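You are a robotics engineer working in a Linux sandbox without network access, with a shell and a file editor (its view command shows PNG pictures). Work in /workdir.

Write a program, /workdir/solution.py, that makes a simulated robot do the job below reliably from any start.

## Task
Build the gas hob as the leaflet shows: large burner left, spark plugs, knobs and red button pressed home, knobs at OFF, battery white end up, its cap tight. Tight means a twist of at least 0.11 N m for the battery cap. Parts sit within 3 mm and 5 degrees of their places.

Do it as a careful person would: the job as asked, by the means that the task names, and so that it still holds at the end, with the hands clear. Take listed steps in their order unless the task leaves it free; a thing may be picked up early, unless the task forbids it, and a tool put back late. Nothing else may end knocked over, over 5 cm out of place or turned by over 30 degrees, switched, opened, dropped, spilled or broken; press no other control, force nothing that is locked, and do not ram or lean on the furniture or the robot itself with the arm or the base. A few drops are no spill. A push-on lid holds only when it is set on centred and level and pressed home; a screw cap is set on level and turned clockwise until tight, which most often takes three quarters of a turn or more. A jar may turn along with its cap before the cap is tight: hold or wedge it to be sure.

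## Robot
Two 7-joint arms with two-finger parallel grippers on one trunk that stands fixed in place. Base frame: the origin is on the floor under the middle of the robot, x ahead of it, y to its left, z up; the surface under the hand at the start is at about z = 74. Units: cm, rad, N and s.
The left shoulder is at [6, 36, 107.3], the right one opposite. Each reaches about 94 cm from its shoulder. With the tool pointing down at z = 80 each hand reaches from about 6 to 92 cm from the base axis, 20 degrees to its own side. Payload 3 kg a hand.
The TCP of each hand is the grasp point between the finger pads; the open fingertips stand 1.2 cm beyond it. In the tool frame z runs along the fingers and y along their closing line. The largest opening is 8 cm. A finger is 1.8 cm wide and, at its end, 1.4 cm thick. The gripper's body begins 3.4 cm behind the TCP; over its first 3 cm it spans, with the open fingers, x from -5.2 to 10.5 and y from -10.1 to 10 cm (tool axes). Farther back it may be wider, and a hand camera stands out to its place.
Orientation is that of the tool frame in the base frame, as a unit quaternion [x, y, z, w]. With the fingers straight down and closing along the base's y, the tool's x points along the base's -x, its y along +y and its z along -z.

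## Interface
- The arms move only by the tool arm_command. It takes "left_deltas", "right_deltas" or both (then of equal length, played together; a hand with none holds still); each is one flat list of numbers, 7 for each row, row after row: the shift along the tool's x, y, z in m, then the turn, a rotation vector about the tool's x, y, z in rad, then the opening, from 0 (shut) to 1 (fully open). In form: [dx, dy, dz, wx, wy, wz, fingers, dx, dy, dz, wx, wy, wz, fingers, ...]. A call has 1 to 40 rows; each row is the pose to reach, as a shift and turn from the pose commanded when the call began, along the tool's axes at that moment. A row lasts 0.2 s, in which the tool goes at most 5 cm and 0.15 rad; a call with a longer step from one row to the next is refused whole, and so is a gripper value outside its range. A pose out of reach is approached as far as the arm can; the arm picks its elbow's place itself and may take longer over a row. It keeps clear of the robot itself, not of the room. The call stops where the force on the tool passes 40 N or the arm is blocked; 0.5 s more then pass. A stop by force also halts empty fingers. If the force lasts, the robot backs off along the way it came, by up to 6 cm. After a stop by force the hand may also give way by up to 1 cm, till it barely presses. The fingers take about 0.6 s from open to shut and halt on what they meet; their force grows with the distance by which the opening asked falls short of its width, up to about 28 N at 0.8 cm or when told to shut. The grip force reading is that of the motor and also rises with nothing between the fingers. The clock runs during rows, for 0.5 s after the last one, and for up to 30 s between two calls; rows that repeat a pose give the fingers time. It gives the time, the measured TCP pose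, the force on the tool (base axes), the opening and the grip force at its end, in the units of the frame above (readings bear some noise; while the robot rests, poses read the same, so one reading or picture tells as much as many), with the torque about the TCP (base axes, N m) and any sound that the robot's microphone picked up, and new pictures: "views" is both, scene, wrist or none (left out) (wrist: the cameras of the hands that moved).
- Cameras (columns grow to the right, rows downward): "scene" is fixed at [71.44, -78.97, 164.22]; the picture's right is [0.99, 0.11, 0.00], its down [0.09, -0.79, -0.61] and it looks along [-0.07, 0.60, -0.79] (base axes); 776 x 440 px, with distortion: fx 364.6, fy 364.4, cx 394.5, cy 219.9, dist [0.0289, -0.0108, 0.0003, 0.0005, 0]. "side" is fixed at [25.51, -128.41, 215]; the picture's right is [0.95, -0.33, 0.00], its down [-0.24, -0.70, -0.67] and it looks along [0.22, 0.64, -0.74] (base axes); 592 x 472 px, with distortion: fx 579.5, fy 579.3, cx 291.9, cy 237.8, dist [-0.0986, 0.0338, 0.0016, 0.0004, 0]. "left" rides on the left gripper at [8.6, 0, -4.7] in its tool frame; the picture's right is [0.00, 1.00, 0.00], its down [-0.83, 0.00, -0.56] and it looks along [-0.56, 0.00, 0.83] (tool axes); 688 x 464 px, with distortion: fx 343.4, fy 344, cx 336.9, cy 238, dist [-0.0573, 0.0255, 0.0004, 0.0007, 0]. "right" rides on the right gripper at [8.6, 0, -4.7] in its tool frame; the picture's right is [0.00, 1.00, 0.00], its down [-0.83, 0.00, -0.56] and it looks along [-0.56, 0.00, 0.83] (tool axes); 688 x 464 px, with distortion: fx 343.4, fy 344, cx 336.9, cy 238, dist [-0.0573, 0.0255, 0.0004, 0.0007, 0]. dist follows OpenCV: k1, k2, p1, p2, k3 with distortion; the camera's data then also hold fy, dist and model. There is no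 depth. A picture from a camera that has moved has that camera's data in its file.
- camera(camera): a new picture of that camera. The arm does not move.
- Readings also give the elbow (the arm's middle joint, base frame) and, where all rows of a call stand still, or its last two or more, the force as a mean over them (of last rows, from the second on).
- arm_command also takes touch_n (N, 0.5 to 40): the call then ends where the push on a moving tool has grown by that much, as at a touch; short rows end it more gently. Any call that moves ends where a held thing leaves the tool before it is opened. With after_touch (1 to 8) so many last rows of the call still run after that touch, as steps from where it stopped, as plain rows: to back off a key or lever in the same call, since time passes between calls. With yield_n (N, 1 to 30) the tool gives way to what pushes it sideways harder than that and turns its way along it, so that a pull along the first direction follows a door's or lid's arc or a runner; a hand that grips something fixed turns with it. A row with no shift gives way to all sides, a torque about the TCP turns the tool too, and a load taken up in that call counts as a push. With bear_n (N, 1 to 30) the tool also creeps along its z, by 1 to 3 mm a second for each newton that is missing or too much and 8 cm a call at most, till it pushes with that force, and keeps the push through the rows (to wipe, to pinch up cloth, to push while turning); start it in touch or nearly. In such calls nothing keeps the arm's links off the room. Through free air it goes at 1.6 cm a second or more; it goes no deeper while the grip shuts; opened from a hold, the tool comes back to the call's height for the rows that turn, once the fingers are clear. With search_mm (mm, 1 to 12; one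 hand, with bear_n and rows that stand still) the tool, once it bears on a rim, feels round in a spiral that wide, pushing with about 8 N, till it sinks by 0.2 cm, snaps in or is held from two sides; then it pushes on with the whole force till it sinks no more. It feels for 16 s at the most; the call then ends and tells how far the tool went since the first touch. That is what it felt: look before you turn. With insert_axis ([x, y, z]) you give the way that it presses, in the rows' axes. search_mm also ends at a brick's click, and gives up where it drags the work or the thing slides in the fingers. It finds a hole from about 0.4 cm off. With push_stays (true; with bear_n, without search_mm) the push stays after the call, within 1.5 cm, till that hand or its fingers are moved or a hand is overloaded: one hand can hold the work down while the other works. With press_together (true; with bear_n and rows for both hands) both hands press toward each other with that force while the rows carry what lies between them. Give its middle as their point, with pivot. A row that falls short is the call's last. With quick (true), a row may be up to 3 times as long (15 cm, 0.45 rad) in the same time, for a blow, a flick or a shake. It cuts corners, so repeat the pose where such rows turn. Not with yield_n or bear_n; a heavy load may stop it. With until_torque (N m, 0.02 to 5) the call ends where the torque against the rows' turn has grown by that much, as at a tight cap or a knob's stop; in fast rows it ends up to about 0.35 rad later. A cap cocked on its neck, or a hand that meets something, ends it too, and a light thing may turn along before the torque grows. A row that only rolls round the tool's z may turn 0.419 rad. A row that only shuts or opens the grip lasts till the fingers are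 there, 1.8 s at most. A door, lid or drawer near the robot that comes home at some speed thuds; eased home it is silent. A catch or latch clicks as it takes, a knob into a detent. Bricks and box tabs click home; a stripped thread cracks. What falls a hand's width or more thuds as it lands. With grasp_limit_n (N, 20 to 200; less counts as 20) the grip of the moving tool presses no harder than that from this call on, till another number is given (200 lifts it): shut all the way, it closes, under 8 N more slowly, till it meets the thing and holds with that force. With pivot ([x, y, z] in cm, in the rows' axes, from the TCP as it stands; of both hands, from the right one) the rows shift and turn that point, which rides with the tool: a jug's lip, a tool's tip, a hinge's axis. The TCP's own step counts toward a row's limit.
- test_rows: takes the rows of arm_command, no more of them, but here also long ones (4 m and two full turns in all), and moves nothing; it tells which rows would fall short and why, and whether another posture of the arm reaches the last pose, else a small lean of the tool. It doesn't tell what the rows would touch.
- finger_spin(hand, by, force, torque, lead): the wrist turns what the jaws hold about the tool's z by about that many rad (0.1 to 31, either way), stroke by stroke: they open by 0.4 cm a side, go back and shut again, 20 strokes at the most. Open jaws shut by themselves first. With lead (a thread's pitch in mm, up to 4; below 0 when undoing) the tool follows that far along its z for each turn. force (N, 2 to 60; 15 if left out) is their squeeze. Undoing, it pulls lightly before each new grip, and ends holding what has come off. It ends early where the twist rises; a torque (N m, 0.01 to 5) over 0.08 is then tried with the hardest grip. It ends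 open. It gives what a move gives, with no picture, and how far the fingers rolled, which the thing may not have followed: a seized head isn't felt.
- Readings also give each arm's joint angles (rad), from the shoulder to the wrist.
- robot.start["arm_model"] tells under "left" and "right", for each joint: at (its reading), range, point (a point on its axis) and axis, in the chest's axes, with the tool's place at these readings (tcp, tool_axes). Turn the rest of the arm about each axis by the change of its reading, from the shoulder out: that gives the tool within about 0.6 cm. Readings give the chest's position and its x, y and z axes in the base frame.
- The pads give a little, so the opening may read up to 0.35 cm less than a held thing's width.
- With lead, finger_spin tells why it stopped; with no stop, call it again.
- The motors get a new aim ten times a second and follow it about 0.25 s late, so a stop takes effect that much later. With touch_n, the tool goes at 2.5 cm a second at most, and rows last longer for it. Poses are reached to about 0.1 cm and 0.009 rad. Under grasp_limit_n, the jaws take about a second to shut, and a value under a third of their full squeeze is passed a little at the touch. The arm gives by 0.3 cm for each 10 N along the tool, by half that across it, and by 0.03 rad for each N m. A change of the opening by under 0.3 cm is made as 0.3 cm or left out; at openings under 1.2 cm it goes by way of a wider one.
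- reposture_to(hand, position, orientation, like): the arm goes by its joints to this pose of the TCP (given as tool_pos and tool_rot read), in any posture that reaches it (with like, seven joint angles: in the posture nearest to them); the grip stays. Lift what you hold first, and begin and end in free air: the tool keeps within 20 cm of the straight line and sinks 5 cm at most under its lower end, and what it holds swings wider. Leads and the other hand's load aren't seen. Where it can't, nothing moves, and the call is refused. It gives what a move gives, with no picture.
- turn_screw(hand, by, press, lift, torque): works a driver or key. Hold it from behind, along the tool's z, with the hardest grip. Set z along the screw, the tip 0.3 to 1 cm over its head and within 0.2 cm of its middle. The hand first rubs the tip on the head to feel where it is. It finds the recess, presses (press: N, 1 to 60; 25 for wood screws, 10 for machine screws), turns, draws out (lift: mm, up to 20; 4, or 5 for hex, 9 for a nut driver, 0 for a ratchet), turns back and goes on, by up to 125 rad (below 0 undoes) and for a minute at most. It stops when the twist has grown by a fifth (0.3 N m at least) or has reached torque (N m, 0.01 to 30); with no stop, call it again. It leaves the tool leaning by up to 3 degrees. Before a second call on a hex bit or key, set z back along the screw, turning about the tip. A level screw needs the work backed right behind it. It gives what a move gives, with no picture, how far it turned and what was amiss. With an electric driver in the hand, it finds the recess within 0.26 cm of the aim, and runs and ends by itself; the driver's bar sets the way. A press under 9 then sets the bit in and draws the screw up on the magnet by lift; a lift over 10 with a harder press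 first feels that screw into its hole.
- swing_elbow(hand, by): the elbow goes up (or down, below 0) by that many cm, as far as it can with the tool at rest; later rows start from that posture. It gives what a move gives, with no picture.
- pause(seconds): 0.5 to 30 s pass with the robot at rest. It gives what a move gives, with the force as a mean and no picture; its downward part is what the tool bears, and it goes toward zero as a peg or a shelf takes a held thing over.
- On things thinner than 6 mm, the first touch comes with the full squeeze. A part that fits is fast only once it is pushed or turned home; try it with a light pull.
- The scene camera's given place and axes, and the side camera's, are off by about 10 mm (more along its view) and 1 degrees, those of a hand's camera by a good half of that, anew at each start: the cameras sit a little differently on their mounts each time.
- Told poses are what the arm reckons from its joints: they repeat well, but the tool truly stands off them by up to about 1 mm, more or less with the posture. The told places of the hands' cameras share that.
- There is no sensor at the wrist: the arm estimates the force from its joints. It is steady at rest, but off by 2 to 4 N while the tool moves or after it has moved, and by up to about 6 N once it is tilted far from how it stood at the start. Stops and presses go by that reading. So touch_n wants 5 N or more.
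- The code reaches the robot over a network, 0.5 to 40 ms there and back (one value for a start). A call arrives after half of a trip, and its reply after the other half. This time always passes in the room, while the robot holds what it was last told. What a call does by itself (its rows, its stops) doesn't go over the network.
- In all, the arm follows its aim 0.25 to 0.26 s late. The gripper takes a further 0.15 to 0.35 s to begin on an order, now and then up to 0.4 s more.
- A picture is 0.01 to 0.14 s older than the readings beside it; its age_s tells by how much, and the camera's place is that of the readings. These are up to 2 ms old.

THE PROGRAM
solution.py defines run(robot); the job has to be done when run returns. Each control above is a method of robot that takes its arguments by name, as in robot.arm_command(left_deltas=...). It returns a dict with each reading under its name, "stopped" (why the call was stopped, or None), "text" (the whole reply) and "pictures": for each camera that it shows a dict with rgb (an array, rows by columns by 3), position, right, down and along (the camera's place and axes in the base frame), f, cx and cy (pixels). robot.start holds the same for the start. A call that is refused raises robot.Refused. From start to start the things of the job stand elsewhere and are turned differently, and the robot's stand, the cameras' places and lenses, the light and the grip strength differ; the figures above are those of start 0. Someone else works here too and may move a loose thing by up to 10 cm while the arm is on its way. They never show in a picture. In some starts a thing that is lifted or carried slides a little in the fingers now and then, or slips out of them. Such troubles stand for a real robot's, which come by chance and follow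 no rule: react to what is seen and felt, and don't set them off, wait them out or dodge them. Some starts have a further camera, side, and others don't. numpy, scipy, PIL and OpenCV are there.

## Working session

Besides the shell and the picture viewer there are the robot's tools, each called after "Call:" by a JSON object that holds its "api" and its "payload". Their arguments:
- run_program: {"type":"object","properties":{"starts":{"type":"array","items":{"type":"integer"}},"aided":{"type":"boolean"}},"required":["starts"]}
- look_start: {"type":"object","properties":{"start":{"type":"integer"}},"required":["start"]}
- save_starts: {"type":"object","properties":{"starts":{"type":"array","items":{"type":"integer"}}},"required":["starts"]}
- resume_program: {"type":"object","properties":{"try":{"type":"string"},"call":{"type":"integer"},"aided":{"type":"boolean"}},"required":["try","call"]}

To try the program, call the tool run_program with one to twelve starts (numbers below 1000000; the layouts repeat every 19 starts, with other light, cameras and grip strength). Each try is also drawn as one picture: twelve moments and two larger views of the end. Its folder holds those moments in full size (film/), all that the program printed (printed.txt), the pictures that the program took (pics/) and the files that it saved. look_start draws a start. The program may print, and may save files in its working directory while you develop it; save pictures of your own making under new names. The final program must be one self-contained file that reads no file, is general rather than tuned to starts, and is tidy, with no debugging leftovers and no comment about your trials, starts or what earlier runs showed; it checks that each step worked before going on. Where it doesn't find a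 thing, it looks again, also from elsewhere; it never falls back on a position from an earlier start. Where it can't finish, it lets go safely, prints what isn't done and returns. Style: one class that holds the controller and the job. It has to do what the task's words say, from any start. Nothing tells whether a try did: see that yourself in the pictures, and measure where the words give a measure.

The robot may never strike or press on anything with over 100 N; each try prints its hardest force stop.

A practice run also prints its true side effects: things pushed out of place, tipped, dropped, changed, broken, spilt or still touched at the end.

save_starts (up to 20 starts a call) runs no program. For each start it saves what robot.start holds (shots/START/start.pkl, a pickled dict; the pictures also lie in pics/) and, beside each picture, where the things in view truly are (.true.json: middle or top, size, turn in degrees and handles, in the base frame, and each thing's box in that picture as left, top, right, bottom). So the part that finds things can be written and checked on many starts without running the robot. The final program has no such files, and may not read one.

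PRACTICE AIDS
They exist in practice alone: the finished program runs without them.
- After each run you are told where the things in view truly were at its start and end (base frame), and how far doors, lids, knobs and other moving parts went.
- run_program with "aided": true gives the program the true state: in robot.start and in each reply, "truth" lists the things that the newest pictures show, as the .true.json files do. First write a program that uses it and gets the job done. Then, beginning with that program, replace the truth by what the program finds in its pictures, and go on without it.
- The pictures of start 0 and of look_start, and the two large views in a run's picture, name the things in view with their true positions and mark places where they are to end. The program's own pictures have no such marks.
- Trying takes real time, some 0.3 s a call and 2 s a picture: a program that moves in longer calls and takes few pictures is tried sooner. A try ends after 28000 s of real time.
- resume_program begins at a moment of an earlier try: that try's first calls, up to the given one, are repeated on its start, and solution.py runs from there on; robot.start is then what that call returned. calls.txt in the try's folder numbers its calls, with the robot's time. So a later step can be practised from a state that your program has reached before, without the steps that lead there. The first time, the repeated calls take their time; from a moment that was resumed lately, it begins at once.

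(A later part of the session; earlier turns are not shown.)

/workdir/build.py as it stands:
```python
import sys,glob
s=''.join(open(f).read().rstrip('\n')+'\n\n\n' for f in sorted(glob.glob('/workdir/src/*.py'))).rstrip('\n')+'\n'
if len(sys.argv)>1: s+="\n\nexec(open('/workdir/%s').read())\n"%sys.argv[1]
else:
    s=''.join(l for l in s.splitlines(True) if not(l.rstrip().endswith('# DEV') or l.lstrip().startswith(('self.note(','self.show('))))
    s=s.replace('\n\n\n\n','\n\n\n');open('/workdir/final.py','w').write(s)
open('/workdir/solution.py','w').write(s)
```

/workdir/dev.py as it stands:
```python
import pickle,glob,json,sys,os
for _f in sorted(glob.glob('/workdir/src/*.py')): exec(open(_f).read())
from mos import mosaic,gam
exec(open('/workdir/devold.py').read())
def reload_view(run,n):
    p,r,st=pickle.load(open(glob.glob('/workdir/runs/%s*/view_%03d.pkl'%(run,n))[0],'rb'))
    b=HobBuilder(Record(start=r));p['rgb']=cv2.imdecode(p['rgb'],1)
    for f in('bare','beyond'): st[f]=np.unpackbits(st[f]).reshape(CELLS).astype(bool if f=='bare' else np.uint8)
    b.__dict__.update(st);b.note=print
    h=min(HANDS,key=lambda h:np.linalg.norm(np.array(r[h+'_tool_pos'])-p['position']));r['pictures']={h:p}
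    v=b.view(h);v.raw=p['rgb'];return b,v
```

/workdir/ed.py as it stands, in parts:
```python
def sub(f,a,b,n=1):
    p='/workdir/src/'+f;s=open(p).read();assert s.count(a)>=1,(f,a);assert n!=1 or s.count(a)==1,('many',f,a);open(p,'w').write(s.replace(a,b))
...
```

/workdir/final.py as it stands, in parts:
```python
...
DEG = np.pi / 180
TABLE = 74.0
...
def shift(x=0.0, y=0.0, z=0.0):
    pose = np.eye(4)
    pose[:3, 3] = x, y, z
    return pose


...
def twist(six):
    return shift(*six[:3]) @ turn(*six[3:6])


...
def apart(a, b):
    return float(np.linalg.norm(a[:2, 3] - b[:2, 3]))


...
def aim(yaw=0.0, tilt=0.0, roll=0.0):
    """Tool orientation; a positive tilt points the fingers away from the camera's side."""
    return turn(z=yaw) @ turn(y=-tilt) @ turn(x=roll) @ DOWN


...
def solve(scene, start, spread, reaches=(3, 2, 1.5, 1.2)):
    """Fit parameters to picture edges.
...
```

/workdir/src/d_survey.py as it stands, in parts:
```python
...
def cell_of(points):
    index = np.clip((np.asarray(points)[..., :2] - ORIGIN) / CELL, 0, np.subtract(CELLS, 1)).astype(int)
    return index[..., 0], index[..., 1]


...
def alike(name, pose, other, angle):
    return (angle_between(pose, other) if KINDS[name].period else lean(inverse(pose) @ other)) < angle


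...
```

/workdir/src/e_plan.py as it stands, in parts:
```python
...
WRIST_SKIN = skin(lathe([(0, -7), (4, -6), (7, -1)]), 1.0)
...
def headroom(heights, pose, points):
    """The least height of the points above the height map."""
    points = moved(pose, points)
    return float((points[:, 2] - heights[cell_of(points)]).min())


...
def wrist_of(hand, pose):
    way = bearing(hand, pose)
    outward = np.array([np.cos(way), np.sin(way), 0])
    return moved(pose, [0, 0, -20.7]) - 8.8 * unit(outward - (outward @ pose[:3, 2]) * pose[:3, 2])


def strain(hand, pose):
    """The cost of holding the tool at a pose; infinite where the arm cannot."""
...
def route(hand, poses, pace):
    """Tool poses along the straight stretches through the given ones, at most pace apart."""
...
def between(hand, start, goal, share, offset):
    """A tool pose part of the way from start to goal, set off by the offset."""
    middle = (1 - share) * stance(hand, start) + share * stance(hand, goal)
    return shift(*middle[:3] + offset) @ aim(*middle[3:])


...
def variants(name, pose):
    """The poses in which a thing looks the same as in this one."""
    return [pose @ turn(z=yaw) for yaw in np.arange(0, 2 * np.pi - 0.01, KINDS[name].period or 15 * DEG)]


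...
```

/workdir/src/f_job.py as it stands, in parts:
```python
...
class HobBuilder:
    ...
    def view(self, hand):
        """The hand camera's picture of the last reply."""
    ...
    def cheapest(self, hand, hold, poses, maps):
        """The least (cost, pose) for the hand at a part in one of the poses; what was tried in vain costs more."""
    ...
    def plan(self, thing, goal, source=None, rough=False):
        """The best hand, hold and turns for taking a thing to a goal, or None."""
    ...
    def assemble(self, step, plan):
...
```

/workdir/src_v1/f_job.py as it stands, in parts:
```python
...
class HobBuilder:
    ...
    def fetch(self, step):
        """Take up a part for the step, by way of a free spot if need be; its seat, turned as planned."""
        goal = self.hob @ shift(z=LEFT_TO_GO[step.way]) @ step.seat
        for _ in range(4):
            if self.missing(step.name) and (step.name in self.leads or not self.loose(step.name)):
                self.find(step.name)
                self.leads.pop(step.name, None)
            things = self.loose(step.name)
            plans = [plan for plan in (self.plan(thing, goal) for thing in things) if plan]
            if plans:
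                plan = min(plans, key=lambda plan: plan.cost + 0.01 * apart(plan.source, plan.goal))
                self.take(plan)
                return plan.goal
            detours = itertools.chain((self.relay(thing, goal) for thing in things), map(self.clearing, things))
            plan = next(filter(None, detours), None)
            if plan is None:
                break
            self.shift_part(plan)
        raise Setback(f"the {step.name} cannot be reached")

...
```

```bash
cd /workdir && cat src/c_vision.py src/d_survey.py
```

```text
# ---------------------------------------------------------------- pictures

WIDE = (8, 5, 3, 2, 1.5, 1.2)


def make_view(picture):
    """A picture with its lens and the camera's told pose."""
    told = np.eye(4)
    told[:3, :3] = Rotation.from_matrix(np.array([picture[k] for k in ("right", "down", "along")]).T).as_matrix()
    told[:3, 3] = picture["position"]
    rgb = cv2.GaussianBlur(np.asarray(picture["rgb"], np.float32), (0, 0), 0.7)
    lens = np.array([[picture["f"], 0, picture["cx"]], [0, picture.get("fy", picture["f"]), picture["cy"]], [0, 0, 1]])
    grain = float(np.median(np.linalg.norm(np.diff(cv2.blur(rgb, (1, 3))[::4], axis=1), axis=2)))
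    return Record(rgb=rgb, lens=lens, dist=np.array(picture.get("dist", np.zeros(5)), float), told=told, pose=told,
                  grain=grain, screens=[])


def project(view, points, camera=None):
    q = moved(inverse(view.pose if camera is None else camera), points)
    depth = np.maximum(q[..., 2], 0.01)
    x, y = np.clip(q[..., 0] / depth, -3, 3), np.clip(q[..., 1] / depth, -3, 3)
    k1, k2, p1, p2, k3 = view.dist
    r2 = np.minimum(x * x + y * y, 2.5)
    radial = 1 + r2 * (k1 + r2 * (k2 + r2 * k3))
    u = x * radial + 2 * p1 * x * y + p2 * (r2 + 2 * x * x)
    v = y * radial + p1 * (r2 + 2 * y * y) + 2 * p2 * x * y
    return np.stack([u * view.lens[0, 0] + view.lens[0, 2], v * view.lens[1, 1] + view.lens[1, 2]], axis=-1)


def rays(view, pixels):
    plain = cv2.undistortPoints(np.array(pixels, float).reshape(-1, 1, 2), view.lens, view.dist).reshape(-1, 2)
    return np.c_[plain, np.ones(len(plain))] @ view.pose[:3, :3].T


def at_height(view, pixels, z):
    way = rays(view, pixels)
    return view.pose[:3, 3] + way * (z - view.pose[2, 3]) / np.minimum(way[:, 2:], -1e-3)


def inside(view, pixels, margin=3):
    rows, columns = view.rgb.shape[:2]
    return ((pixels >= margin) & (pixels < [columns - margin, rows - margin])).all(axis=-1)


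def sample(image, pixels):
    pixels = np.asarray(pixels, np.float32)
    grid = pixels if pixels.ndim == 3 else pixels[:, None]
    values = cv2.remap(image, grid, None, cv2.INTER_CUBIC, borderMode=cv2.BORDER_REPLICATE)
    return values if pixels.ndim == 3 else values[:, 0]


def unscreened(view, points, others=(), camera=None):
    """Which points are in the picture and behind neither the fingers nor the other (shape, pose) pairs."""
    camera = view.pose if camera is None else camera
    free = inside(view, project(view, points, camera))
    for shape, pose in [*view.screens, *others]:
        back = inverse(pose)
        free[free] = ~hidden(shape, moved(back, points[free]), moved(back, camera[:3, 3]), 0.15)
    return free


def expected(view, shape, pose, others=(), camera=None):
    """The model edges that the picture should show: their mask, model points, pixels and pixel normals."""
    camera = view.pose if camera is None else camera
    marks, seen = outline(shape, moved(inverse(pose), camera[:3, 3]))
    seen[seen] = unscreened(view, moved(pose, marks[seen, :3]), others, camera)
    marks = marks[seen]
    pixels = project(view, moved(pose, marks[:, :3]), camera)
    along = unit(project(view, moved(pose, marks[:, :3] + 0.01 * marks[:, 3:]), camera) - pixels)
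    return seen, marks[:, :3], pixels, along[:, ::-1] * [1, -1]


def nearest_edges(view, pixels, normals, reach):
    """Offset to the likeliest picture edge along each normal, and its contrast from 0 to 1."""
    if not len(pixels):
        return np.zeros(0), np.zeros(0)
    steps = np.arange(-np.ceil(reach) - 1.5, np.ceil(reach) + 1.6, 0.5)
    grid = pixels[:, None] + steps[:, None] * normals[:, None]
    sideways = (normals[:, ::-1] * [1, -1])[:, None]
    colours = sum(sample(view.rgb, grid + k * sideways) for k in (-1, 0, 1)) / 3
    slope = np.linalg.norm(colours[:, 2:] - colours[:, :-2], axis=2)
    slope = (slope - 1.6 * view.grain) / (colours.mean(axis=(1, 2))[:, None] + 50)
    before, here, after = slope[:, :-2], slope[:, 1:-1], slope[:, 2:]
    offset = steps[2:-2] + 0.25 * (before - after) / np.minimum(before - 2 * here + after, -1e-9)
    contrast = np.where((here >= before) & (here > after), np.clip(here / 0.03, 0, 1), 0)
    worth = contrast * (np.abs(here) + 0.05) ** 0.5 * np.exp(-(np.clip(offset, -99, 99) / reach) ** 2)
    best = np.arange(len(pixels)), worth.argmax(axis=1)
    return np.clip(offset[best], -reach - 1, reach + 1), contrast[best]


def solve(scene, start, spread, reaches=(3, 2, 1.5, 1.2)):
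    """Fit parameters to picture edges.

    scene(x) lists (view, camera pose, shape, pose, others); spread is each parameter's prior doubt.
    """
    start, spread = np.array(start, float), np.array(spread, float)
    x = start.copy()
    for reach in reaches:
        found = []
        for view, camera, shape, pose, others in scene(x):
            _, points, pixels, normals = expected(view, shape, pose, others, camera)
            offset, contrast = nearest_edges(view, pixels, normals, reach)
            found.append((points, pixels + offset[:, None] * normals, normals, contrast))

        def misses(at):
            return np.concatenate([((project(view, moved(pose, points), camera) - goal) * normals).sum(axis=1)
                                   for (view, camera, _, pose, _), (points, goal, normals, _) in zip(scene(at), found)])

        contrast = np.concatenate([f[3] for f in found])
        miss = misses(x)
        slopes = np.array([(misses(x + 1e-4 * e) - miss) / 1e-4 for e in np.eye(len(x))]).T
        step = np.zeros(len(x))
        for _ in range(5):
            weight = contrast / (1 + ((miss + slopes @ step) / (0.35 * reach)) ** 2) ** 2
            step = -np.linalg.solve(slopes.T @ (weight[:, None] * slopes) + np.diag(spread ** -2.0),
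                                    slopes.T @ (weight * miss) + (x - start) / spread ** 2)
        x += step
    return x


def agreement(view, shape, pose, others=(), tolerance=1.0):
    """The share of the expected edges that the picture shows, and how many are expected."""
    _, _, pixels, normals = expected(view, shape, pose, others)
    offset, contrast = nearest_edges(view, pixels, normals, 1.2 * tolerance)
    return float((contrast * np.exp(-(offset / tolerance) ** 4)).sum() / max(len(pixels), 1)), len(pixels)


def clear_pixels(view):
    """Mask of the pixels that the fingers leave free."""
    mask = np.ones(view.rgb.shape[:2], np.float32)
    for shape, pose in view.screens:
        for into, corner in shape.boxes:
            points = moved(pose @ inverse(into), [corner[i, (0, 1, 2)] for i in np.ndindex(2, 2, 2)])
            cv2.fillConvexPoly(mask, cv2.convexHull(project(view, points).astype(np.int32)), 0)
    return cv2.erode(mask, np.ones((9, 9)), borderValue=0)


def from_above(view, centre, half, cell):
    """The picture laid on the level plane through centre (rows along x), and where that is known."""
    steps = np.arange(-int(half / cell), int(half / cell) + 1) * cell
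    points = np.stack(np.broadcast_arrays(centre[0] + steps[:, None], centre[1] + steps, centre[2]), axis=-1)
    pixels = project(view, points)
    return sample(view.rgb, pixels), sample(view.clear, pixels) > 0.9


def edge_maps(image, known, blur):
    """Edge evidence for eight directions of the normal."""
    light = cv2.blur(image.mean(axis=2), (7, 7)) + 50
    dx, dy = (cv2.Sobel(image, cv2.CV_32F, a, b, scale=1 / 8) for a, b in ((0, 1), (1, 0)))
    xx, yy, xy = ((a * b).sum(axis=2) for a, b in ((dx, dx), (dy, dy), (dx, dy)))
    angles = np.arange(8) * np.pi / 8
    slopes = [np.sqrt(np.maximum(xx * c * c + yy * s * s + 2 * xy * c * s, 0)) / light
              for c, s in zip(np.cos(angles).tolist(), np.sin(angles).tolist())]
    maps = []
    for k in range(8):
        lead = np.maximum(slopes[k] - slopes[(k + 4) % 8] - 0.004, 0)
        evidence = lead / (0.6 * cv2.dilate(lead, np.ones((5, 5))) + 0.4 * lead + 0.012)
        evidence = cv2.GaussianBlur(evidence, (0, 0), blur) - 0.5 * cv2.blur(evidence, (15, 15))
        maps.append(np.where(known, evidence, 0.05).astype(np.float32))
    return np.array(maps)


def scan(view, centre, radius, trials, blur=0.7, keep=1):
    """Slide each trial, a (shape, pose near centre), over the level plane; the best (score, pose) of each."""
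    eye = view.pose[:3, 3]
    cell = max(1.1 * np.linalg.norm(eye - centre) / view.lens[0, 0], 0.09)
    prints = []
    for shape, pose in trials:
        marks, seen = outline(shape, moved(inverse(pose), eye))
        marks = marks[seen][::max(1, seen.sum() // 160)]
        ends = [moved(pose, marks[:, :3] + k * marks[:, 3:]) - eye for k in (0, 0.01)]
        a, b = ((eye + e * (centre[2] - eye[2]) / np.minimum(e[:, 2:], -0.01) - centre)[:, :2] / cell for e in ends)
        sides = np.rint(np.arctan2(*(b - a).T[::-1]) * 8 / np.pi + 4).astype(int) % 8
        prints.append((np.rint(np.clip(a, -22 / cell, 22 / cell)).astype(int), sides))
    slide = int(radius / cell) + 1
    size = max(np.abs(spots).max() for spots, _ in prints)
    maps = edge_maps(*from_above(view, centre, (size + slide + 0.5) * cell, cell), blur)
    windows = np.lib.stride_tricks.sliding_window_view(maps, (2 * slide + 1,) * 2, axis=(1, 2))
    found = []
    for (spots, sides), (_, pose) in zip(prints, trials):
        score = sum(windows[k, i, j] for k, (i, j) in zip(sides, spots + size)) / len(sides)
        middle = (eye[2] - pose[2, 3]) / (eye[2] - centre[2])
        for _ in range(keep):
            i, j = np.unravel_index(score.argmax(), score.shape)
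            found.append((float(score[i, j]), shift((i - slide) * cell * middle, (j - slide) * cell * middle) @ pose))
            score[max(i - 8, 0):i + 9, max(j - 8, 0):j + 9] = -1
    return found


def best_of(found):
    return max(found, key=lambda entry: entry[0])


def fit_pose(views, shape, pose, spread, others=(), reaches=(3, 2, 1.5, 1.2)):
    """Refine a pose; spread is its doubt along and about its own axes, 0 where it is known."""
    free = np.nonzero(spread)[0]

    def posed(x):
        six = np.zeros(6)
        six[free] = x
        return pose @ twist(six)

    def scene(x):
        at = posed(x)
        return [(view, view.pose, shape, at, others) for view in views]

    return posed(solve(scene, np.zeros(len(free)), np.array(spread)[free], reaches))


def find_hob(view, guess, radius, yaws, heights):
    """The hob's pose as this picture alone shows it, and how well it fits."""
    found = []
    for height in heights:
        level = shift(z=height) @ guess
        found += scan(view, level[:3, 3], radius, [(HOB, level @ turn(z=yaw)) for yaw in yaws], blur=1.2)
    found.sort(key=lambda entry: -entry[0])
    poses = [fit_pose([view], HOB, pose, (1, 1, 1, 0.02, 0.02, 0.05), reaches=(6, 4, 3, 2, 1.5, 1.2))
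             for _, pose in found[:3]]
    return best_of([(agreement(view, HOB, pose)[0], pose) for pose in poses])


def shades(rgb):
    """Green over red, green over blue and brightness, all as logarithms."""
    red, green, blue = np.moveaxis(np.log(np.maximum(rgb, 0) + 12), -1, 0)
    return np.stack([green - red, green - blue, green], axis=-1)


def silhouette(view, shape, pose):
    """Mask of the pixels that the shape covers."""
    mask = np.zeros(view.rgb.shape[:2], np.uint8)
    corners = [moved(inverse(into), [c[i, (0, 1, 2)] for i in np.ndindex(2, 2, 2)]) for into, c in shape.boxes]
    points = moved(pose, np.vstack([shape.marks[:, :3], *corners]))
    pixels = project(view, points)
    low = np.clip(pixels.min(axis=0) - 8, 0, mask.shape[::-1]).astype(int)
    high = np.clip(pixels.max(axis=0) + 8, 0, mask.shape[::-1]).astype(int)
    size = high - low
    if size.min() > 1:
        count = np.maximum(size // (1 + size.max() // 130), 1)
        grid = np.meshgrid(*[low[k] + (np.arange(count[k]) + 0.5) * size[k] / count[k] - 0.5 for k in (0, 1)])
        far = view.pose[:3, 3] + 150 * rays(view, np.stack(grid, axis=-1))
        back = inverse(pose)
        hit = hidden(shape, moved(back, far), moved(back, view.pose[:3, 3])).reshape(count[::-1])
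        mask[low[1]:high[1], low[0]:high[0]] = cv2.resize(hit.astype(np.float32), tuple(size.tolist())) > 0.5
    return mask


def calibration(views, hob):
    """The camera's offset on its mount and the hob's pose that fit all the views of one hand."""
    points, x = HOB.marks[::25, :3], np.zeros(10)
    for radius, yaws, heights, least in ((5, (-3, -1.5, 0, 1.5, 3), (-2, -1, 0, 1, 2), 0.5),
                                         (1.5, (-1, 0, 1), (-0.4, 0, 0.4), 0.6)):
        fits = [(view, *find_hob(view, hob @ flat(*x[6:]), radius, np.multiply(yaws, DEG), heights)) for view in views]
        good = [(view, inverse(view.pose) @ pose) for view, score, pose in fits if score > least]

        def misses(x):
            gaps = [moved(twist(x[:6]) @ seen, points) - moved(inverse(view.told) @ hob @ flat(*x[6:]), points)
                    for view, seen in good]
            return np.r_[np.ravel(gaps), x * [0.1, 0.1, 0.1, 5, 5, 5, 0, 0, 3, 0]]

        x = least_squares(misses, x, loss="soft_l1", f_scale=0.1).x
        for view in views:
            view.pose = view.told @ twist(x[:6])
            view.clear = clear_pixels(view)
    if len(good) < 4:
        raise Setback("the hand camera could not be calibrated on the hob")

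    def scene(x):
        return [(view, shift(*x[10 + 3 * k:13 + 3 * k]) @ view.told @ twist(x[:6]), HOB, hob @ flat(*x[6:10]), ())
                for k, view in enumerate(views)]

    x = solve(scene, np.r_[x[:8], 0, x[9], np.zeros(3 * len(views))],
              np.r_[1, 1, 1, 0.1, 0.1, 0.1, 1, 1, 0.02, 0.1, np.full(3 * len(views), 0.02)], (4, 3, 2, 1.5, 1.2))
    return twist(x[:6]), hob @ flat(*x[6:10])
# ---------------------------------------------------------------- finding things on the table

TINTS = {"table": 0, "pale": 1, "dark": 2, "warm": 3, "red": 4, "green": 5}
CELL = 0.25
ORIGIN, CELLS = np.array([10.0, -100.0]), (440, 800)


def table_shade(view, points, hob, default):
    """The table's colour in this picture, from the greener half of the given points on it."""
    points = points[unscreened(view, points, [(HOB_BODY, hob)])] if len(points) else points
    if len(points) < 40:
        return default
    values = shades(sample(view.rgb, project(view, points)))
    return np.median(values[values[:, 0] >= np.percentile(values[:, 0], 40)], axis=0)


def tints_of(view, table):
    redness, blueness, light = np.moveaxis(shades(view.rgb) - table, -1, 0) * np.reshape([-1, -1, 1], (3, 1, 1))
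    green = grown(cv2.erode((redness < -0.13).astype(np.uint8), np.ones((2, 2))), 2) > 0
    rules = [("green", green), ("table", (redness < 0.07) & (light > -1.25)), ("red", redness > 0.65),
             ("warm", (redness > 0.2) & (blueness < -0.17)), ("dark", light < -0.52)]
    return np.select([rule for _, rule in rules], [TINTS[name] for name, _ in rules], TINTS["pale"]).astype(np.uint8)


def grown(mask, cells):
    size = 2 * int(round(cells)) + 1
    return cv2.dilate(mask, cv2.getStructuringElement(cv2.MORPH_ELLIPSE, (size, size)))


def cell_points(z):
    x, y = (ORIGIN[k] + (np.arange(CELLS[k]) + 0.5) * CELL for k in (0, 1))
    return np.stack(np.broadcast_arrays(x[:, None], y, z), axis=-1)


def cell_of(points):
    index = np.clip((np.asarray(points)[..., :2] - ORIGIN) / CELL, 0, np.subtract(CELLS, 1)).astype(int)
    return index[..., 0], index[..., 1]


def bare_cells(view, z):
    """The cells of the table's plane in which this picture shows bare table."""
    points = cell_points(z)
    bare = cv2.erode(((view.tints == TINTS["table"]) * view.clear).astype(np.float32), np.ones((3, 3)))
    ahead = moved(inverse(view.pose), points)
    return (sample(bare, project(view, points)) > 0.9) & (np.hypot(*ahead.T[:2]).T < 1.3 * ahead[..., 2])


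def in_sight(view, shape, pose, others):
    """The share of a thing's outline that nothing hides."""
    marks, seen = outline(shape, moved(inverse(pose), view.pose[:3, 3]))
    return unscreened(view, moved(pose, marks[seen, :3]), others).mean()


def likeness(view, name, pose, others):
    """How well a thing of that name at that pose explains the picture, from 0 to 1."""
    sort = KINDS[name]
    tints = view.tints[(silhouette(view, sort.shape, pose) > 0) & (view.clear > 0)]
    if len(tints) < 12:
        return 0.0
    solid = np.clip(((tints != TINTS["table"]).mean() - 0.4) / 0.35, 0, 1)
    coloured = min((tints == TINTS[sort.tint]).mean() / (0.3 if name == "battery" else 0.55), 1)
    return agreement(view, sort.shape, pose, others)[0] * solid * (0.55 + 0.45 * coloured)


def white_way_round(view, name, pose):
    """Turn a knob's or the battery's pose about if its white mark shows at the other end."""
    def whiteness(pose):
        if name == "knob":
            spots = [(x, y, 2.4) for x in (0.6, 0.9, 1.2) for y in (-0.1, 0, 0.1)]
        else:
            facing = 0.72 * unit(moved(inverse(pose), view.pose[:3, 3])[:2])
            spots = [(*facing, z) for z in (3.9, 4.2, 4.5)]
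        return sample(view.rgb, project(view, moved(pose, spots)))[:, 0].mean()

    if name == "knob" and lean(pose) < 40 * DEG:
        return max(pose, pose @ turn(z=np.pi), key=whiteness)
    if name == "battery" and lean(pose) > 40 * DEG:
        return max(pose, pose @ shift(z=4.81) @ turn(y=np.pi), key=whiteness)
    return pose


def shows_turn(name, pose):
    """Whether a turn about the vertical changes how the thing looks."""
    return bool(KINDS[name].period) or abs(pose[2, 2]) < 0.99


def slide_fit(view, name, pose, others):
    """Refine the place and heading of a thing that rests on something level."""
    def posed(x):
        return shift(x[0], x[1]) @ spun(pose, x[2])

    x = solve(lambda x: [(view, view.pose, KINDS[name].shape, posed(x), others)], np.zeros(3),
              (0.4, 0.4, 0.15 if shows_turn(name, pose) else 1e-4), (5, 3, 2, 1.5, 1.2))
    return white_way_round(view, name, posed(x))


def search(view, name, centre, radius, others):
    """The likeliest (likeness, pose) of a thing that stands upright about centre."""
    sort = KINDS[name]
    yaws = np.arange(0, sort.period or 0.1, {"pan support": 3, "block": 4, "drip bowl": 5}.get(name, 10) * DEG)
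    trials = [(sort.shape, flat(*centre, yaw)) for yaw in yaws]
    found = scan(view, np.add(centre, [0, 0, 0.5]), radius, trials, 1.0, 2 if len(yaws) == 1 else 1)
    poses = [slide_fit(view, name, pose, others) for _, pose in sorted(found, key=lambda entry: -entry[0])[:2]]
    return best_of([(likeness(view, name, pose, others), pose) for pose in poses])


def things_in(view, mask, others, names):
    """Explain the patches of the mask by upright things on the table.

    Gives a list of (likeness, name, pose) and the patches, each with the names that its size and colour allow.
    """
    mask, found, patches = mask.astype(np.uint8), [], []
    for _ in range(30):
        count, labels, stats, _ = cv2.connectedComponentsWithStats(cv2.morphologyEx(mask, cv2.MORPH_OPEN, np.ones((3, 3))))
        if count < 2 or stats[1:, 4].max() < 60:
            break
        patch = labels == 1 + stats[1:, 4].argmax()
        pixels = np.argwhere(patch)[:, ::-1]
        points = at_height(view, pixels, TABLE + 0.7)
        centre, extent = cv2.minEnclosingCircle(points[:, :2].astype(np.float32))
        scale = view.lens[0, 0] / np.linalg.norm(points.mean(axis=0) - view.pose[:3, 3])
        allowed = [name for name in names if (view.tints[patch] == TINTS[KINDS[name].tint]).mean() > 0.04
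                   and len(pixels) > 0.5 * (KINDS[name].radius * scale) ** 2 and 0.7 * KINDS[name].radius < extent < 22]
        guesses = [(0.0, None, None)]
        for name in allowed:
            sort = KINDS[name]
            radius = max(extent - sort.radius, 0) + 0.6 * sort.height + 0.5
            score, pose = search(view, name, np.r_[centre, TABLE], radius, others)
            cover = silhouette(view, sort.shape, pose) > 0
            if (cover & patch).sum() > 0.5 * cover.sum():
                score *= min(in_sight(view, sort.shape, pose, others) + 0.1, 1) * min(0.75 + scale / 40, 1)
                guesses.append((score + 0.15 * (cover & patch).sum() / len(pixels), name, pose))
        score, name, pose = best_of(guesses)
        patches.append(Record(centre=np.r_[centre, TABLE + 0.7], extent=extent, names=allowed))
        if score > 0.6:
            found.append((score, name, pose))
            mask &= 1 - grown(silhouette(view, KINDS[name].shape, pose), 0.3 * scale)
        else:
            mask[patch] = 0
    return found, patches


def distinct(sightings):
    """The best of the sightings that neither overlap nor outnumber their kind."""
    kept = []
    for score, name, pose in sorted(sightings, key=lambda entry: -entry[0]):
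        clash = any(apart(pose, other) < 0.7 * (KINDS[name].radius + KINDS[its].radius) for _, its, other in kept)
        if not clash and sum(its == name for _, its, _ in kept) < KINDS[name].count:
            kept.append((score, name, pose))
    return kept


def middle_of(name, pose):
    return moved(pose, [0, 0, KINDS[name].height / 2])


def attitudes(name):
    """Poses about a thing's middle that cover the ways in which it may have fallen."""
    sort = KINDS[name]
    pace = np.clip(0.5 / max(sort.radius, sort.height / 2), 6 * DEG, 18 * DEG)
    spins = np.arange(0, min(sort.period, np.pi), pace) if sort.period and name != "drip bowl" else [0]
    return [turn(z=way) @ turn(y=tilt) @ turn(z=spin - way) @ shift(z=-sort.height / 2)
            for tilt in np.linspace(0, sort.tumble, int(np.ceil(sort.tumble / pace)) + 1)
            for way in np.linspace(0, 2 * np.pi, int(2 * np.pi * np.sin(tilt) / pace) + 1, endpoint=False)
            for spin in spins]


def traced(view, things, width):
    """Mask of the pixels near the expected edges of the things, which are (shape, pose) pairs."""
    mask = np.zeros(view.clear.shape, np.uint8)
    for shape, pose in things:
        _, _, pixels, normals = expected(view, shape, pose, [thing for thing in things if thing[1] is not pose])
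        along = 4 * normals[:, ::-1] * [1, -1]
        cv2.polylines(mask, list(np.rint(np.stack([pixels - along, pixels + along], axis=1)).astype(np.int32)), False, 1)
    return grown(mask, width)


def note_edges(view, hob, others):
    """Note the picture's strong edges and those that the known things account for."""
    light = np.log(view.rgb + 50) * 3000
    slopes = (cv2.Sobel(light, cv2.CV_32F, a, b, scale=1 / 8).astype(np.int16) for a, b in ((1, 0), (0, 1)))
    view.edges = cv2.Canny(*slopes, 90, 150, L2gradient=True) > 0
    view.known = (traced(view, others, 1) | traced(view, [(HOB_EDGES, hob)], 2)) > 0


def support_of(view, name, pose, others):
    """The picture's evidence for a thing: its edges that show, less those that lack and those that cross it."""
    shape = KINDS[name].shape
    _, _, pixels, normals = expected(view, shape, pose, others)
    offset, contrast = nearest_edges(view, pixels, normals, 1.2)
    shown = contrast * np.exp(-offset ** 4) - 0.4
    weights = 1 / np.maximum(np.exp(-((pixels[:, None] - pixels) ** 2).sum(axis=2) / 4).sum(axis=1) / 1.3, 1)
    shown[view.known[tuple(np.rint(pixels[:, ::-1]).astype(int).T)] & (shown > 0)] = 0
    inner = cv2.erode(silhouette(view, shape, pose), np.ones((5, 5))) * view.clear > 0
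    stray = np.argwhere(inner & view.edges & (traced(view, [(shape, pose)], 2) == 0))[:, ::-1]
    if len(stray):
        depth = moved(inverse(view.pose), middle_of(name, pose))[2]
        stray = stray[unscreened(view, view.pose[:3, 3] + depth * rays(view, stray), others)]
    return shown @ weights, len(stray), weights.sum()


def fallen_guesses(view, name, centre, radius, levels):
    """Distinct poses in which one picture may show a fallen thing, whose middle is near one of the levels."""
    sort, found, guesses = KINDS[name], [], []
    scale = view.lens[0, 0] / np.linalg.norm(centre - view.pose[:3, 3])
    tinted = grown((view.tints == TINTS[sort.tint]).astype(np.uint8), (1.5 if name == "battery" else 0.4) * scale)
    unexplained = altered(view, clear=view.clear * tinted * ~view.known)
    for z in levels:
        trials = [(sort.shape, shift(*centre[:2], z) @ attitude) for attitude in attitudes(name)]
        found += scan(unexplained, np.r_[centre[:2], z], radius, trials, 1.0, keep=1 + (radius > 4))
    for _, pose in sorted(found, key=lambda entry: -entry[0]):
        near = [other for other in guesses if np.hypot(*(middle_of(name, pose) - middle_of(name, other))[:2]) < 1.5]
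        if len(guesses) < 48 and len(near) < 16 and not any(alike(name, pose, other, 0.12 * sort.tumble) for other in near):
            guesses.append(pose)
    return guesses


def alike(name, pose, other, angle):
    return (angle_between(pose, other) if KINDS[name].period else lean(inverse(pose) @ other)) < angle


def fit_in_space(views, name, pose, others):
    """Refine a pose that the first picture suggests with the help of the second one."""
    sort = KINDS[name]
    spread = np.array([0.5, 0.5, 0.5, 0.3, 0.3, 0.3 * bool(sort.period)])
    pose = fit_pose(views[:1], sort.shape, pose, spread / 10, (), (4, 2.5))
    way = unit(middle_of(name, pose) - views[0].pose[:3, 3])
    pose = max((shift(*depth * way) @ pose for depth in np.arange(-5, 5.1, 0.25)),
               key=lambda pose: agreement(views[1], sort.shape, pose, (), 2)[0])
    pose = fit_pose(views, sort.shape, pose, spread, others, (5, 3, 2))
    if name == "drip bowl":
        pose = max((pose @ turn(z=yaw) for yaw in np.arange(0, 360, 4) * DEG),
                   key=lambda pose: sum(agreement(view, sort.shape, pose, others, 2)[0] for view in views))
    return fit_pose(views, sort.shape, pose, spread, others, (2, 1.5, 1.2))


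def shaken(views, name, pose, others):
    """The best of a fitted pose and of fits that start from places around it."""
    sort, random = KINDS[name], np.random.default_rng(0)
    spread = np.array([0.5, 0.5, 0.5, 0.3, 0.3, 0.3 * bool(sort.period)])

    def rated(pose):
        fits = [agreement(view, sort.shape, pose, others) for view in views]
        return sum((score - 0.4) * count for score, count in fits) - 999 * (lean(pose) > sort.tumble + 0.3), pose

    best = rated(pose)
    for k in range(24):
        change = twist(random.normal(0, spread / 2)) @ turn(y=np.pi * (k % 8 == 7 and sort.slender))
        start = best[1] @ shift(z=sort.height / 2) @ change @ shift(z=-sort.height / 2)
        best = best_of([best, rated(fit_pose(views, sort.shape, start, spread, others, (5, 3, 2, 1.2)))])
    pose = best[1] if sort.period else best[1] @ turn(z=np.arctan2(best[1][2, 1], best[1][2, 0]))
    return white_way_round(views[0], name, pose)
```

```bash
cd /workdir && cat ed.py && python3 - <<'E'
from ed import *
sub('d_survey','''        count, labels, stats, _ = cv2.connectedComponentsWithStats(cv2.morphologyEx(mask, cv2.MORPH_OPEN, np.ones((3, 3))))
''','''        solid = cv2.morphologyEx(mask, cv2.MORPH_OPEN, np.ones((3, 3)))
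        count, labels, stats, _ = cv2.connectedComponentsWithStats(solid)
''')
E
awk 'length>120{print FILENAME":"FNR": "$0}' solution.py
```

```text
def sub(f,a,b,n=1):
    p='/workdir/src/'+f;s=open(p).read();assert s.count(a)>=1,(f,a);assert n!=1 or s.count(a)==1,('many',f,a);open(p,'w').write(s.replace(a,b))
def between(f,a,b,new):
    p='/workdir/src/'+f;s=open(p).read();i=s.index(a);j=s.index(b,i) if b else len(s);open(p,'w').write(s[:i]+new+s[j:])
solution.py:702:         count, labels, stats, _ = cv2.connectedComponentsWithStats(cv2.morphologyEx(mask, cv2.MORPH_OPEN, np.ones((3, 3))))
solution.py:762:         cv2.polylines(mask, list(np.rint(np.stack([pixels - along, pixels + along], axis=1)).astype(np.int32)), False, 1)
solution.py:801:         if len(guesses) < 48 and len(near) < 16 and not any(alike(name, pose, other, 0.12 * sort.tumble) for other in near):
solution.py:946:     return pose[2, 3] - min(headroom(heights, pose, points), headroom(heights, shift(*wrist_of(hand, pose)), WRIST_SKIN))
solution.py:976:             pose = shift(x, 0, tip + 0.5 * np.cos(tilt) + 0.9 * abs(np.sin(tilt))) @ aim(yaw * DEG, tilt) @ shift(z=-0.7)
solution.py:1247:             poses = [start] + route(held.hand, [start, between(held.hand, start, goal, share, aside * sideways), goal], 2)
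solution.py:1253:             cost = (hazards[cell_of(middles)] + 0.05 * (middles[:, 2] - TABLE)).sum() + 0.15 * np.abs(np.diff(levels)).sum()
solution.py:1452:             if len(finalists) < 6 and not any(apart(pose, other) < 1 and alike(name, pose, other, 0.5) for other in finalists):
solution.py:1531:             x = solve(lambda x: [(view, view.pose, shape, view.tool @ twist(x) @ start, ())], np.zeros(6), spread, reaches)
solution.py:1571:         for cost, pose in sorted([(strain(hand, pose @ hold.pose), pose) for pose in poses], key=lambda entry: entry[0]):
solution.py:1592:                     cost, start = self.cheapest(hand, hold, [source] if hold.fixed else variants(thing.name, source), maps)
solution.py:1616:         costs = sum(np.linalg.norm(points - pose[:3, 3], axis=-1) for pose in near) / len(near) - 2 * np.minimum(room, 9)
solution.py:1930:                 return self.assemble(step, min(plans, key=lambda plan: plan.cost + 0.01 * apart(plan.source, plan.goal)))Traceback (most recent call last):
  File "<stdin>", line 2, in <module>
  File "/workdir/ed.py", line 2, in sub
    p='/workdir/src/'+f;s=open(p).read();assert s.count(a)>=1,(f,a);assert n!=1 or s.count(a)==1,('many',f,a);open(p,'w').write(s.replace(a,b))
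                          ~~~~^^^
FileNotFoundError: [Errno 2] No such file or directory: '/workdir/src/d_survey'
```

```bash
cd /workdir && python3 - <<'E'
from ed import *
sub('d_survey.py','''        count, labels, stats, _ = cv2.connectedComponentsWithStats(cv2.morphologyEx(mask, cv2.MORPH_OPEN, np.ones((3, 3))))
''','''        solid = cv2.morphologyEx(mask, cv2.MORPH_OPEN, np.ones((3, 3)))
        count, labels, stats, _ = cv2.connectedComponentsWithStats(solid)
''')
sub('d_survey.py','''        cv2.polylines(mask, list(np.rint(np.stack([pixels - along, pixels + along], axis=1)).astype(np.int32)), False, 1)
''','''        strokes = np.rint(np.stack([pixels - along, pixels + along], axis=1)).astype(np.int32)
        cv2.polylines(mask, list(strokes), False, 1)
''')
sub('d_survey.py','''        if len(guesses) < 48 and len(near) < 16 and not any(alike(name, pose, other, 0.12 * sort.tumble) for other in near):
''','''        novel = len(near) < 16 and not any(alike(name, pose, other, 0.12 * sort.tumble) for other in near)
        if novel and len(guesses) < 48:
''')
sub('e_plan.py','''    return pose[2, 3] - min(headroom(heights, pose, points), headroom(heights, shift(*wrist_of(hand, pose)), WRIST_SKIN))
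''','''    wrist = shift(*wrist_of(hand, pose))
    return pose[2, 3] - min(headroom(heights, pose, points), headroom(heights, wrist, WRIST_SKIN))
''')
sub('e_plan.py','''            pose = shift(x, 0, tip + 0.5 * np.cos(tilt) + 0.9 * abs(np.sin(tilt))) @ aim(yaw * DEG, tilt) @ shift(z=-0.7)
''','''            height = tip + 0.5 * np.cos(tilt) + 0.9 * abs(np.sin(tilt))
            pose = shift(x, 0, height) @ aim(yaw * DEG, tilt) @ shift(z=-0.7)
''')
sub('f_job.py','''            poses = [start] + route(held.hand, [start, between(held.hand, start, goal, share, aside * sideways), goal], 2)
''','''            corner = between(held.hand, start, goal, share, aside * sideways)
            poses = [start] + route(held.hand, [start, corner, goal], 2)
''')
sub('f_job.py','''            cost = (hazards[cell_of(middles)] + 0.05 * (middles[:, 2] - TABLE)).sum() + 0.15 * np.abs(np.diff(levels)).sum()
''','''            cost = (hazards[cell_of(middles)] + 0.05 * (middles[:, 2] - TABLE)).sum()
            cost += 0.15 * np.abs(np.diff(levels)).sum()
''')
sub('f_job.py','''            if len(finalists) < 6 and not any(apart(pose, other) < 1 and alike(name, pose, other, 0.5) for other in finalists):
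''','''            novel = not any(apart(pose, other) < 1 and alike(name, pose, other, 0.5) for other in finalists)
            if novel and len(finalists) < 6:
''')
sub('f_job.py','''            x = solve(lambda x: [(view, view.pose, shape, view.tool @ twist(x) @ start, ())], np.zeros(6), spread, reaches)
''','''            x = solve(lambda x: [(view, view.pose, shape, view.tool @ twist(x) @ start, ())],
                      np.zeros(6), spread, reaches)
''')
sub('f_job.py','''        for cost, pose in sorted([(strain(hand, pose @ hold.pose), pose) for pose in poses], key=lambda entry: entry[0]):
''','''        strains = [(strain(hand, pose @ hold.pose), pose) for pose in poses]
        for cost, pose in sorted(strains, key=lambda entry: entry[0]):
''')
sub('f_job.py','''                    cost, start = self.cheapest(hand, hold, [source] if hold.fixed else variants(thing.name, source), maps)
''','''                    poses = [source] if hold.fixed else variants(thing.name, source)
                    cost, start = self.cheapest(hand, hold, poses, maps)
''')
sub('f_job.py','''        costs = sum(np.linalg.norm(points - pose[:3, 3], axis=-1) for pose in near) / len(near) - 2 * np.minimum(room, 9)
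''','''        costs = np.mean([np.linalg.norm(points - pose[:3, 3], axis=-1) for pose in near], axis=0)
        costs -= 2 * np.minimum(room, 9)
''')
sub('f_job.py','''                return self.assemble(step, min(plans, key=lambda plan: plan.cost + 0.01 * apart(plan.source, plan.goal)))
''','''                plan = min(plans, key=lambda plan: plan.cost + 0.01 * apart(plan.source, plan.goal))
                return self.assemble(step, plan)
''')
E
python3 build.py && python3 lint.py
```

```text
unused globals {'run', '_'}
Setback dups set() undefined set() unused set()
HobBuilder dups set() undefined set() unused {'__init__', 'build'}
long []
```

Call:
{"api": "run_program", "payload": {"starts": [32,33,34,35]}}

```text
start 32: the program ran to its end; ended at 745 s after 323 calls; force stops 0; side effects: none; picture: runs/031_start32/film.png
truly, at the start (base frame, cm): gas hob middle [71.5, -9.6, 78.2], turned -90.0 degrees; drip bowl middle [50.8, 15.4, 74.7], turned 77.0 degrees; large burner base middle [67.5, -52.4, 75.2], turned 62.0 degrees; large flame ring middle [89.8, 31.9, 74.5], turned -144.0 degrees; large burner cap middle [53.7, -51.6, 74.6], turned -175.0 degrees; pan support middle [67.8, 25.5, 76.7], turned 9.0 degrees; knob bezel middle [85.5, 24.0, 74.4], turned 91.0 degrees; drip bowl middle [56.9, -39.5, 74.7], turned -13.0 degrees; small burner base middle [56.8, 39.9, 75.2], turned 96.0 degrees; small flame ring middle [53.5, -61.9, 74.5], turned 168.0 degrees; small burner cap middle [74.3, 43.8, 74.6], turned -115.0 degrees; pan support middle [77.0, -38.2, 76.7], turned -80.0 degrees; knob bezel middle [51.1, -26.8, 74.4], turned 34.0 degrees; igniter battery middle [56.4, -5.3, 76.5], turned -165.0 degrees; spark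 plug middle [49.4, -10.7, 76.1], turned -89.0 degrees; hob knob middle [51.6, 3.3, 75.2], turned -89.0 degrees
truly, at the end (base frame, cm): gas hob middle [71.5, -9.6, 78.2], turned -90.0 degrees; drip bowl middle [73.0, -18.3, 80.9], turned -90.0 degrees; large burner base middle [73.1, -0.7, 81.6], turned 106.0 degrees; large flame ring middle [73.1, -0.8, 82.9], turned -130.0 degrees; large burner cap middle [73.1, -0.7, 83.5], turned -130.0 degrees; pan support middle [73.2, -0.8, 82.9], turned 0.0 degrees; knob bezel middle [62.7, -18.4, 80.6], turned 92.0 degrees; drip bowl middle [73.2, -0.7, 80.9], turned -91.0 degrees; small burner base middle [73.1, -18.4, 81.6], turned -100.0 degrees; small flame ring middle [73.0, -18.4, 82.9], turned -147.0 degrees; small burner cap middle [73.0, -18.4, 83.5], turned 125.0 degrees; pan support middle [73.0, -18.4, 82.9], turned -90.0 degrees; knob bezel middle [62.7, -0.7, 80.6], turned 34.0 degrees; spark plug middle [76.8, -0.8, 81.9], turned -90.0 degrees; hob knob middle [62.7, -0.7, 82.3], turned -90.0 degrees; spark plug middle [76.7, -18.4, 81.9], turned -90.0 degrees
The hob is built.

start 33: the program ran to its end; ended at 760 s after 354 calls; force stops 0; side effects: none; picture: runs/031_start33/film.png
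truly, at the start (base frame, cm): gas hob middle [61.4, -9.2, 78.2], turned -89.0 degrees; drip bowl middle [53.4, 24.1, 74.7], turned -95.0 degrees; large burner base middle [86.0, -50.1, 75.2], turned 179.0 degrees; large flame ring middle [59.8, 45.2, 74.5], turned 39.0 degrees; large burner cap middle [49.6, -55.2, 74.6], turned -7.0 degrees; pan support middle [70.5, 20.8, 76.7], turned -89.0 degrees; knob bezel middle [38.3, 14.1, 74.4], turned -60.0 degrees; drip bowl middle [46.7, -37.0, 74.7], turned -12.0 degrees; small burner base middle [87.3, 24.1, 75.2], turned -45.0 degrees; small flame ring middle [64.4, -56.7, 74.5], turned 128.0 degrees; small burner cap middle [50.6, 35.7, 74.6], turned 52.0 degrees; pan support middle [66.5, -39.1, 76.7], turned -125.0 degrees; knob bezel middle [45.9, -20.2, 74.4], turned -93.0 degrees; igniter battery middle [39.9, -14.4, 76.5], turned 97.0 degrees; spark plug middle [45.0, -6.3, 76.1], turned -88.0 degrees; hob knob middle [42.4, 5.0, 75.2], turned -142.0 degrees
truly, at the end (base frame, cm): gas hob middle [61.4, -9.2, 78.2], turned -89.0 degrees; drip bowl middle [62.9, -0.4, 80.9], turned -89.0 degrees; large burner base middle [63.0, -0.3, 81.6], turned -135.0 degrees; large flame ring middle [63.0, -0.4, 82.9], turned -6.0 degrees; large burner cap middle [63.0, -0.4, 83.5], turned 53.0 degrees; pan support middle [62.9, -0.4, 82.9], turned -90.0 degrees; knob bezel middle [52.6, -0.4, 80.6], turned -45.0 degrees; drip bowl middle [63.1, -18.0, 80.9], turned -90.0 degrees; small burner base middle [63.1, -18.0, 81.6], turned -75.0 degrees; small flame ring middle [63.1, -18.0, 82.9], turned 159.0 degrees; small burner cap middle [63.1, -18.0, 83.5], turned 7.0 degrees; pan support middle [63.1, -18.0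, 82.9], turned -89.0 degrees; knob bezel middle [52.7, -18.1, 80.6], turned -93.0 degrees; igniter battery middle [52.5, -9.3, 78.9], turned 67.0 degrees; spark plug middle [66.6, -0.3, 81.9], turned -89.0 degrees; hob knob middle [52.7, -18.1, 82.3], turned -90.0 degrees
The hob is built.

start 34: the program ran to its end; ended at 899 s after 379 calls; force stops 0; side effects: none; picture: runs/031_start34/film.png
truly, at the start (base frame, cm): gas hob middle [64.6, 0.1, 78.2], turned -90.0 degrees; drip bowl middle [45.6, 27.9, 74.7], turned 36.0 degrees; large burner base middle [58.0, -50.1, 75.2], turned -85.0 degrees; large flame ring middle [57.2, 57.9, 74.5], turned 103.0 degrees; large burner cap middle [46.6, -44.5, 74.6], turned -113.0 degrees; pan support middle [69.0, 30.7, 76.7], turned -178.0 degrees; drip bowl middle [46.1, -31.4, 74.7], turned -35.0 degrees; small burner base middle [68.3, 45.1, 75.2], turned -58.0 degrees; small flame ring middle [48.4, -54.4, 74.5], turned -142.0 degrees; small burner cap middle [46.7, 48.0, 74.6], turned -107.0 degrees; pan support middle [68.1, -34.9, 76.7], turned 19.0 degrees; knob bezel middle [36.8, -12.1, 74.4], turned 157.0 degrees; igniter battery middle [43.4, -10.6, 76.5], turned -43.0 degrees; spark plug middle [43.8, 11.4, 76.1], turned -80.0 degrees; hob knob middle [37.1, 12.0, 75.2], turned -7.0 degrees; spark plug middle [45.0, 4.3, 76.1], turned -80.0 degrees
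truly, at the end (base frame, cm): gas hob middle [64.7, 0.2, 78.2], turned -90.0 degrees; drip bowl middle [66.2, -8.6, 80.9], turned -90.0 degrees; large burner base middle [66.3, 9.0, 81.6], turned -22.0 degrees; large flame ring middle [66.4, 9.1, 82.9], turned 43.0 degrees; large burner cap middle [66.4, 9.1, 83.5], turned -92.0 degrees; pan support middle [66.3, 8.9, 82.9], turned 180.0 degrees; knob bezel middle [55.8, -8.6, 80.6], turned -62.0 degrees; drip bowl middle [66.3, 9.0, 80.9], turned -90.0 degrees; small burner base middle [66.2, -8.6, 81.6], turned -134.0 degrees; small flame ring middle [66.1, -8.5, 82.9], turned -81.0 degrees; small burner cap middle [66.1, -8.5, 83.5], turned -151.0 degrees; pan support middle [66.3, -8.6, 82.9], turned 0.0 degrees; knob bezel middle [55.9, 8.9, 80.6], turned -172.0 degrees; igniter battery middle [55.8, 0.2, 78.9], turned -78.0 degrees; spark plug middle [70.0, 9.0, 81.9], turned -75.0 degrees; hob knob middle [55.9, 9.0, 82.3], turned -90.0 degrees
Setback: the large burner cap slipped out of the fingers
The hob is built.

start 35: the program ran to its end; ended at 917 s after 372 calls; force stops 0; side effects: none; picture: runs/031_start35/film.png
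truly, at the start (base frame, cm): gas hob middle [62.4, 0.3, 78.2], turned -94.0 degrees; drip bowl middle [48.6, 29.9, 74.7], turned -89.0 degrees; large burner base middle [62.9, -48.4, 75.2], turned -143.0 degrees; large flame ring middle [41.9, 49.9, 74.5], turned -94.0 degrees; large burner cap middle [49.0, -47.4, 74.6], turned -64.0 degrees; pan support middle [60.2, 51.5, 76.7], turned -4.0 degrees; knob bezel middle [60.0, 32.6, 74.4], turned 56.0 degrees; drip bowl middle [36.7, -29.1, 74.7], turned -123.0 degrees; small burner base middle [81.9, 39.9, 75.2], turned 124.0 degrees; small flame ring middle [53.3, -36.4, 74.5], turned -147.0 degrees; small burner cap middle [45.2, 42.7, 74.6], turned -86.0 degrees; pan support middle [71.5, -31.8, 76.7], turned -156.0 degrees; knob bezel middle [49.0, -25.1, 74.4], turned -146.0 degrees; igniter battery middle [45.9, 9.4, 76.5], turned 147.0 degrees; hob knob middle [44.9, 19.0, 75.2], turned -134.0 degrees; hob knob middle [44.0, -9.7, 75.2], turned -34.0 degrees
truly, at the end (base frame, cm): gas hob middle [62.4, 0.3, 78.2], turned -94.0 degrees; drip bowl middle [64.7, 9.0, 80.9], turned -94.0 degrees; large burner base middle [64.7, 9.0, 81.6], turned -102.0 degrees; large flame ring middle [64.8, 9.0, 82.9], turned -93.0 degrees; large burner cap middle [64.7, 9.0, 83.5], turned -12.0 degrees; pan support middle [64.6, 9.0, 82.9], turned -4.0 degrees; knob bezel middle [54.3, 9.7, 80.6], turned 38.0 degrees; drip bowl middle [63.4, -8.7, 80.9], turned -94.0 degrees; small burner base middle [63.4, -8.6, 81.6], turned 163.0 degrees; small flame ring middle [63.5, -8.7, 82.9], turned -124.0 degrees; small burner cap middle [63.5, -8.8, 83.5], turned -135.0 degrees; pan support middle [63.4, -8.6, 82.9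], turned 176.0 degrees; knob bezel middle [53.1, -7.8, 80.6], turned -150.0 degrees; igniter battery middle [53.6, 1.0, 78.9], turned 174.0 degrees; spark plug middle [68.3, 8.7, 81.9], turned -64.0 degrees; hob knob middle [54.3, 9.7, 82.3], turned -94.0 degrees
Setback: the small burner base was missed
Setback: the pan support slipped out of the fingers
The hob is built.
```

```bash
cd /workdir && cp solution.py final_v1.py; ls runs/031_start32 runs/031_start32/film | head -40; ls runs/031_start32/pics | tail -8; tail -5 runs/031_start32/calls.txt | cut -c1-300; grep -c snap runs/031_start3*/calls.txt; cat runs/031_start32/printed.txt | head; cat knobs.py
```

```text
runs/031_start32:
calls.txt
film
film.png
pics
printed.txt
solution.py

runs/031_start32/film:
00_0s.png
01_28s.png
02_63s.png
03_113s.png
04_142s.png
05_182s.png
06_242s.png
07_306s.png
08_391s.png
09_485s.png
10_603s.png
11_745s.png
352_right.json
352_right.png
354_left.json
354_left.png
359_left.json
359_left.png
366_left.json
366_left.png
319 737.5 s arm_command
320 738.2 s arm_command
321 739.8 s arm_command
322 741.3 s arm_command
323 745.4 s arm_command
runs/031_start32/calls.txt:0
runs/031_start33/calls.txt:0
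runs/031_start34/calls.txt:0
runs/031_start35/calls.txt:0
The hob is built.
exec(open('/workdir/dev.py').read())
ims=[]
for run in sys.argv[1:]:
  d=glob.glob('runs/%s*'%run)[0];step=None
  for l in open(d+'/log.txt'):
    w=l.split()
    if '=====' in l: step=STEPS[int(w[2])]
    if w[1]=='check' and step.name=='knob':
        b,v=reload_view(run,int(w[0][1:]));b.note=lambda *a:0;hob=b.track_hob(v)
        im,_=from_above(v,moved(hob@step.seat,[0,0,2.38]),2.5,.02);im=gam(im.clip(0,255).astype(np.uint8)[...,::-1],.6).copy()
        e=hob[:2,0]*120;cv2.line(im,(int(125-e[1]),int(125-e[0])),(int(125+e[1]),int(125+e[0])),(0,0,255),1);cv2.putText(im,run[-2:]+w[0],(2,14),0,.5,(255,255,0));ims.append(im)
mosaic(ims,min(6,len(ims)),'v/a.png')
```

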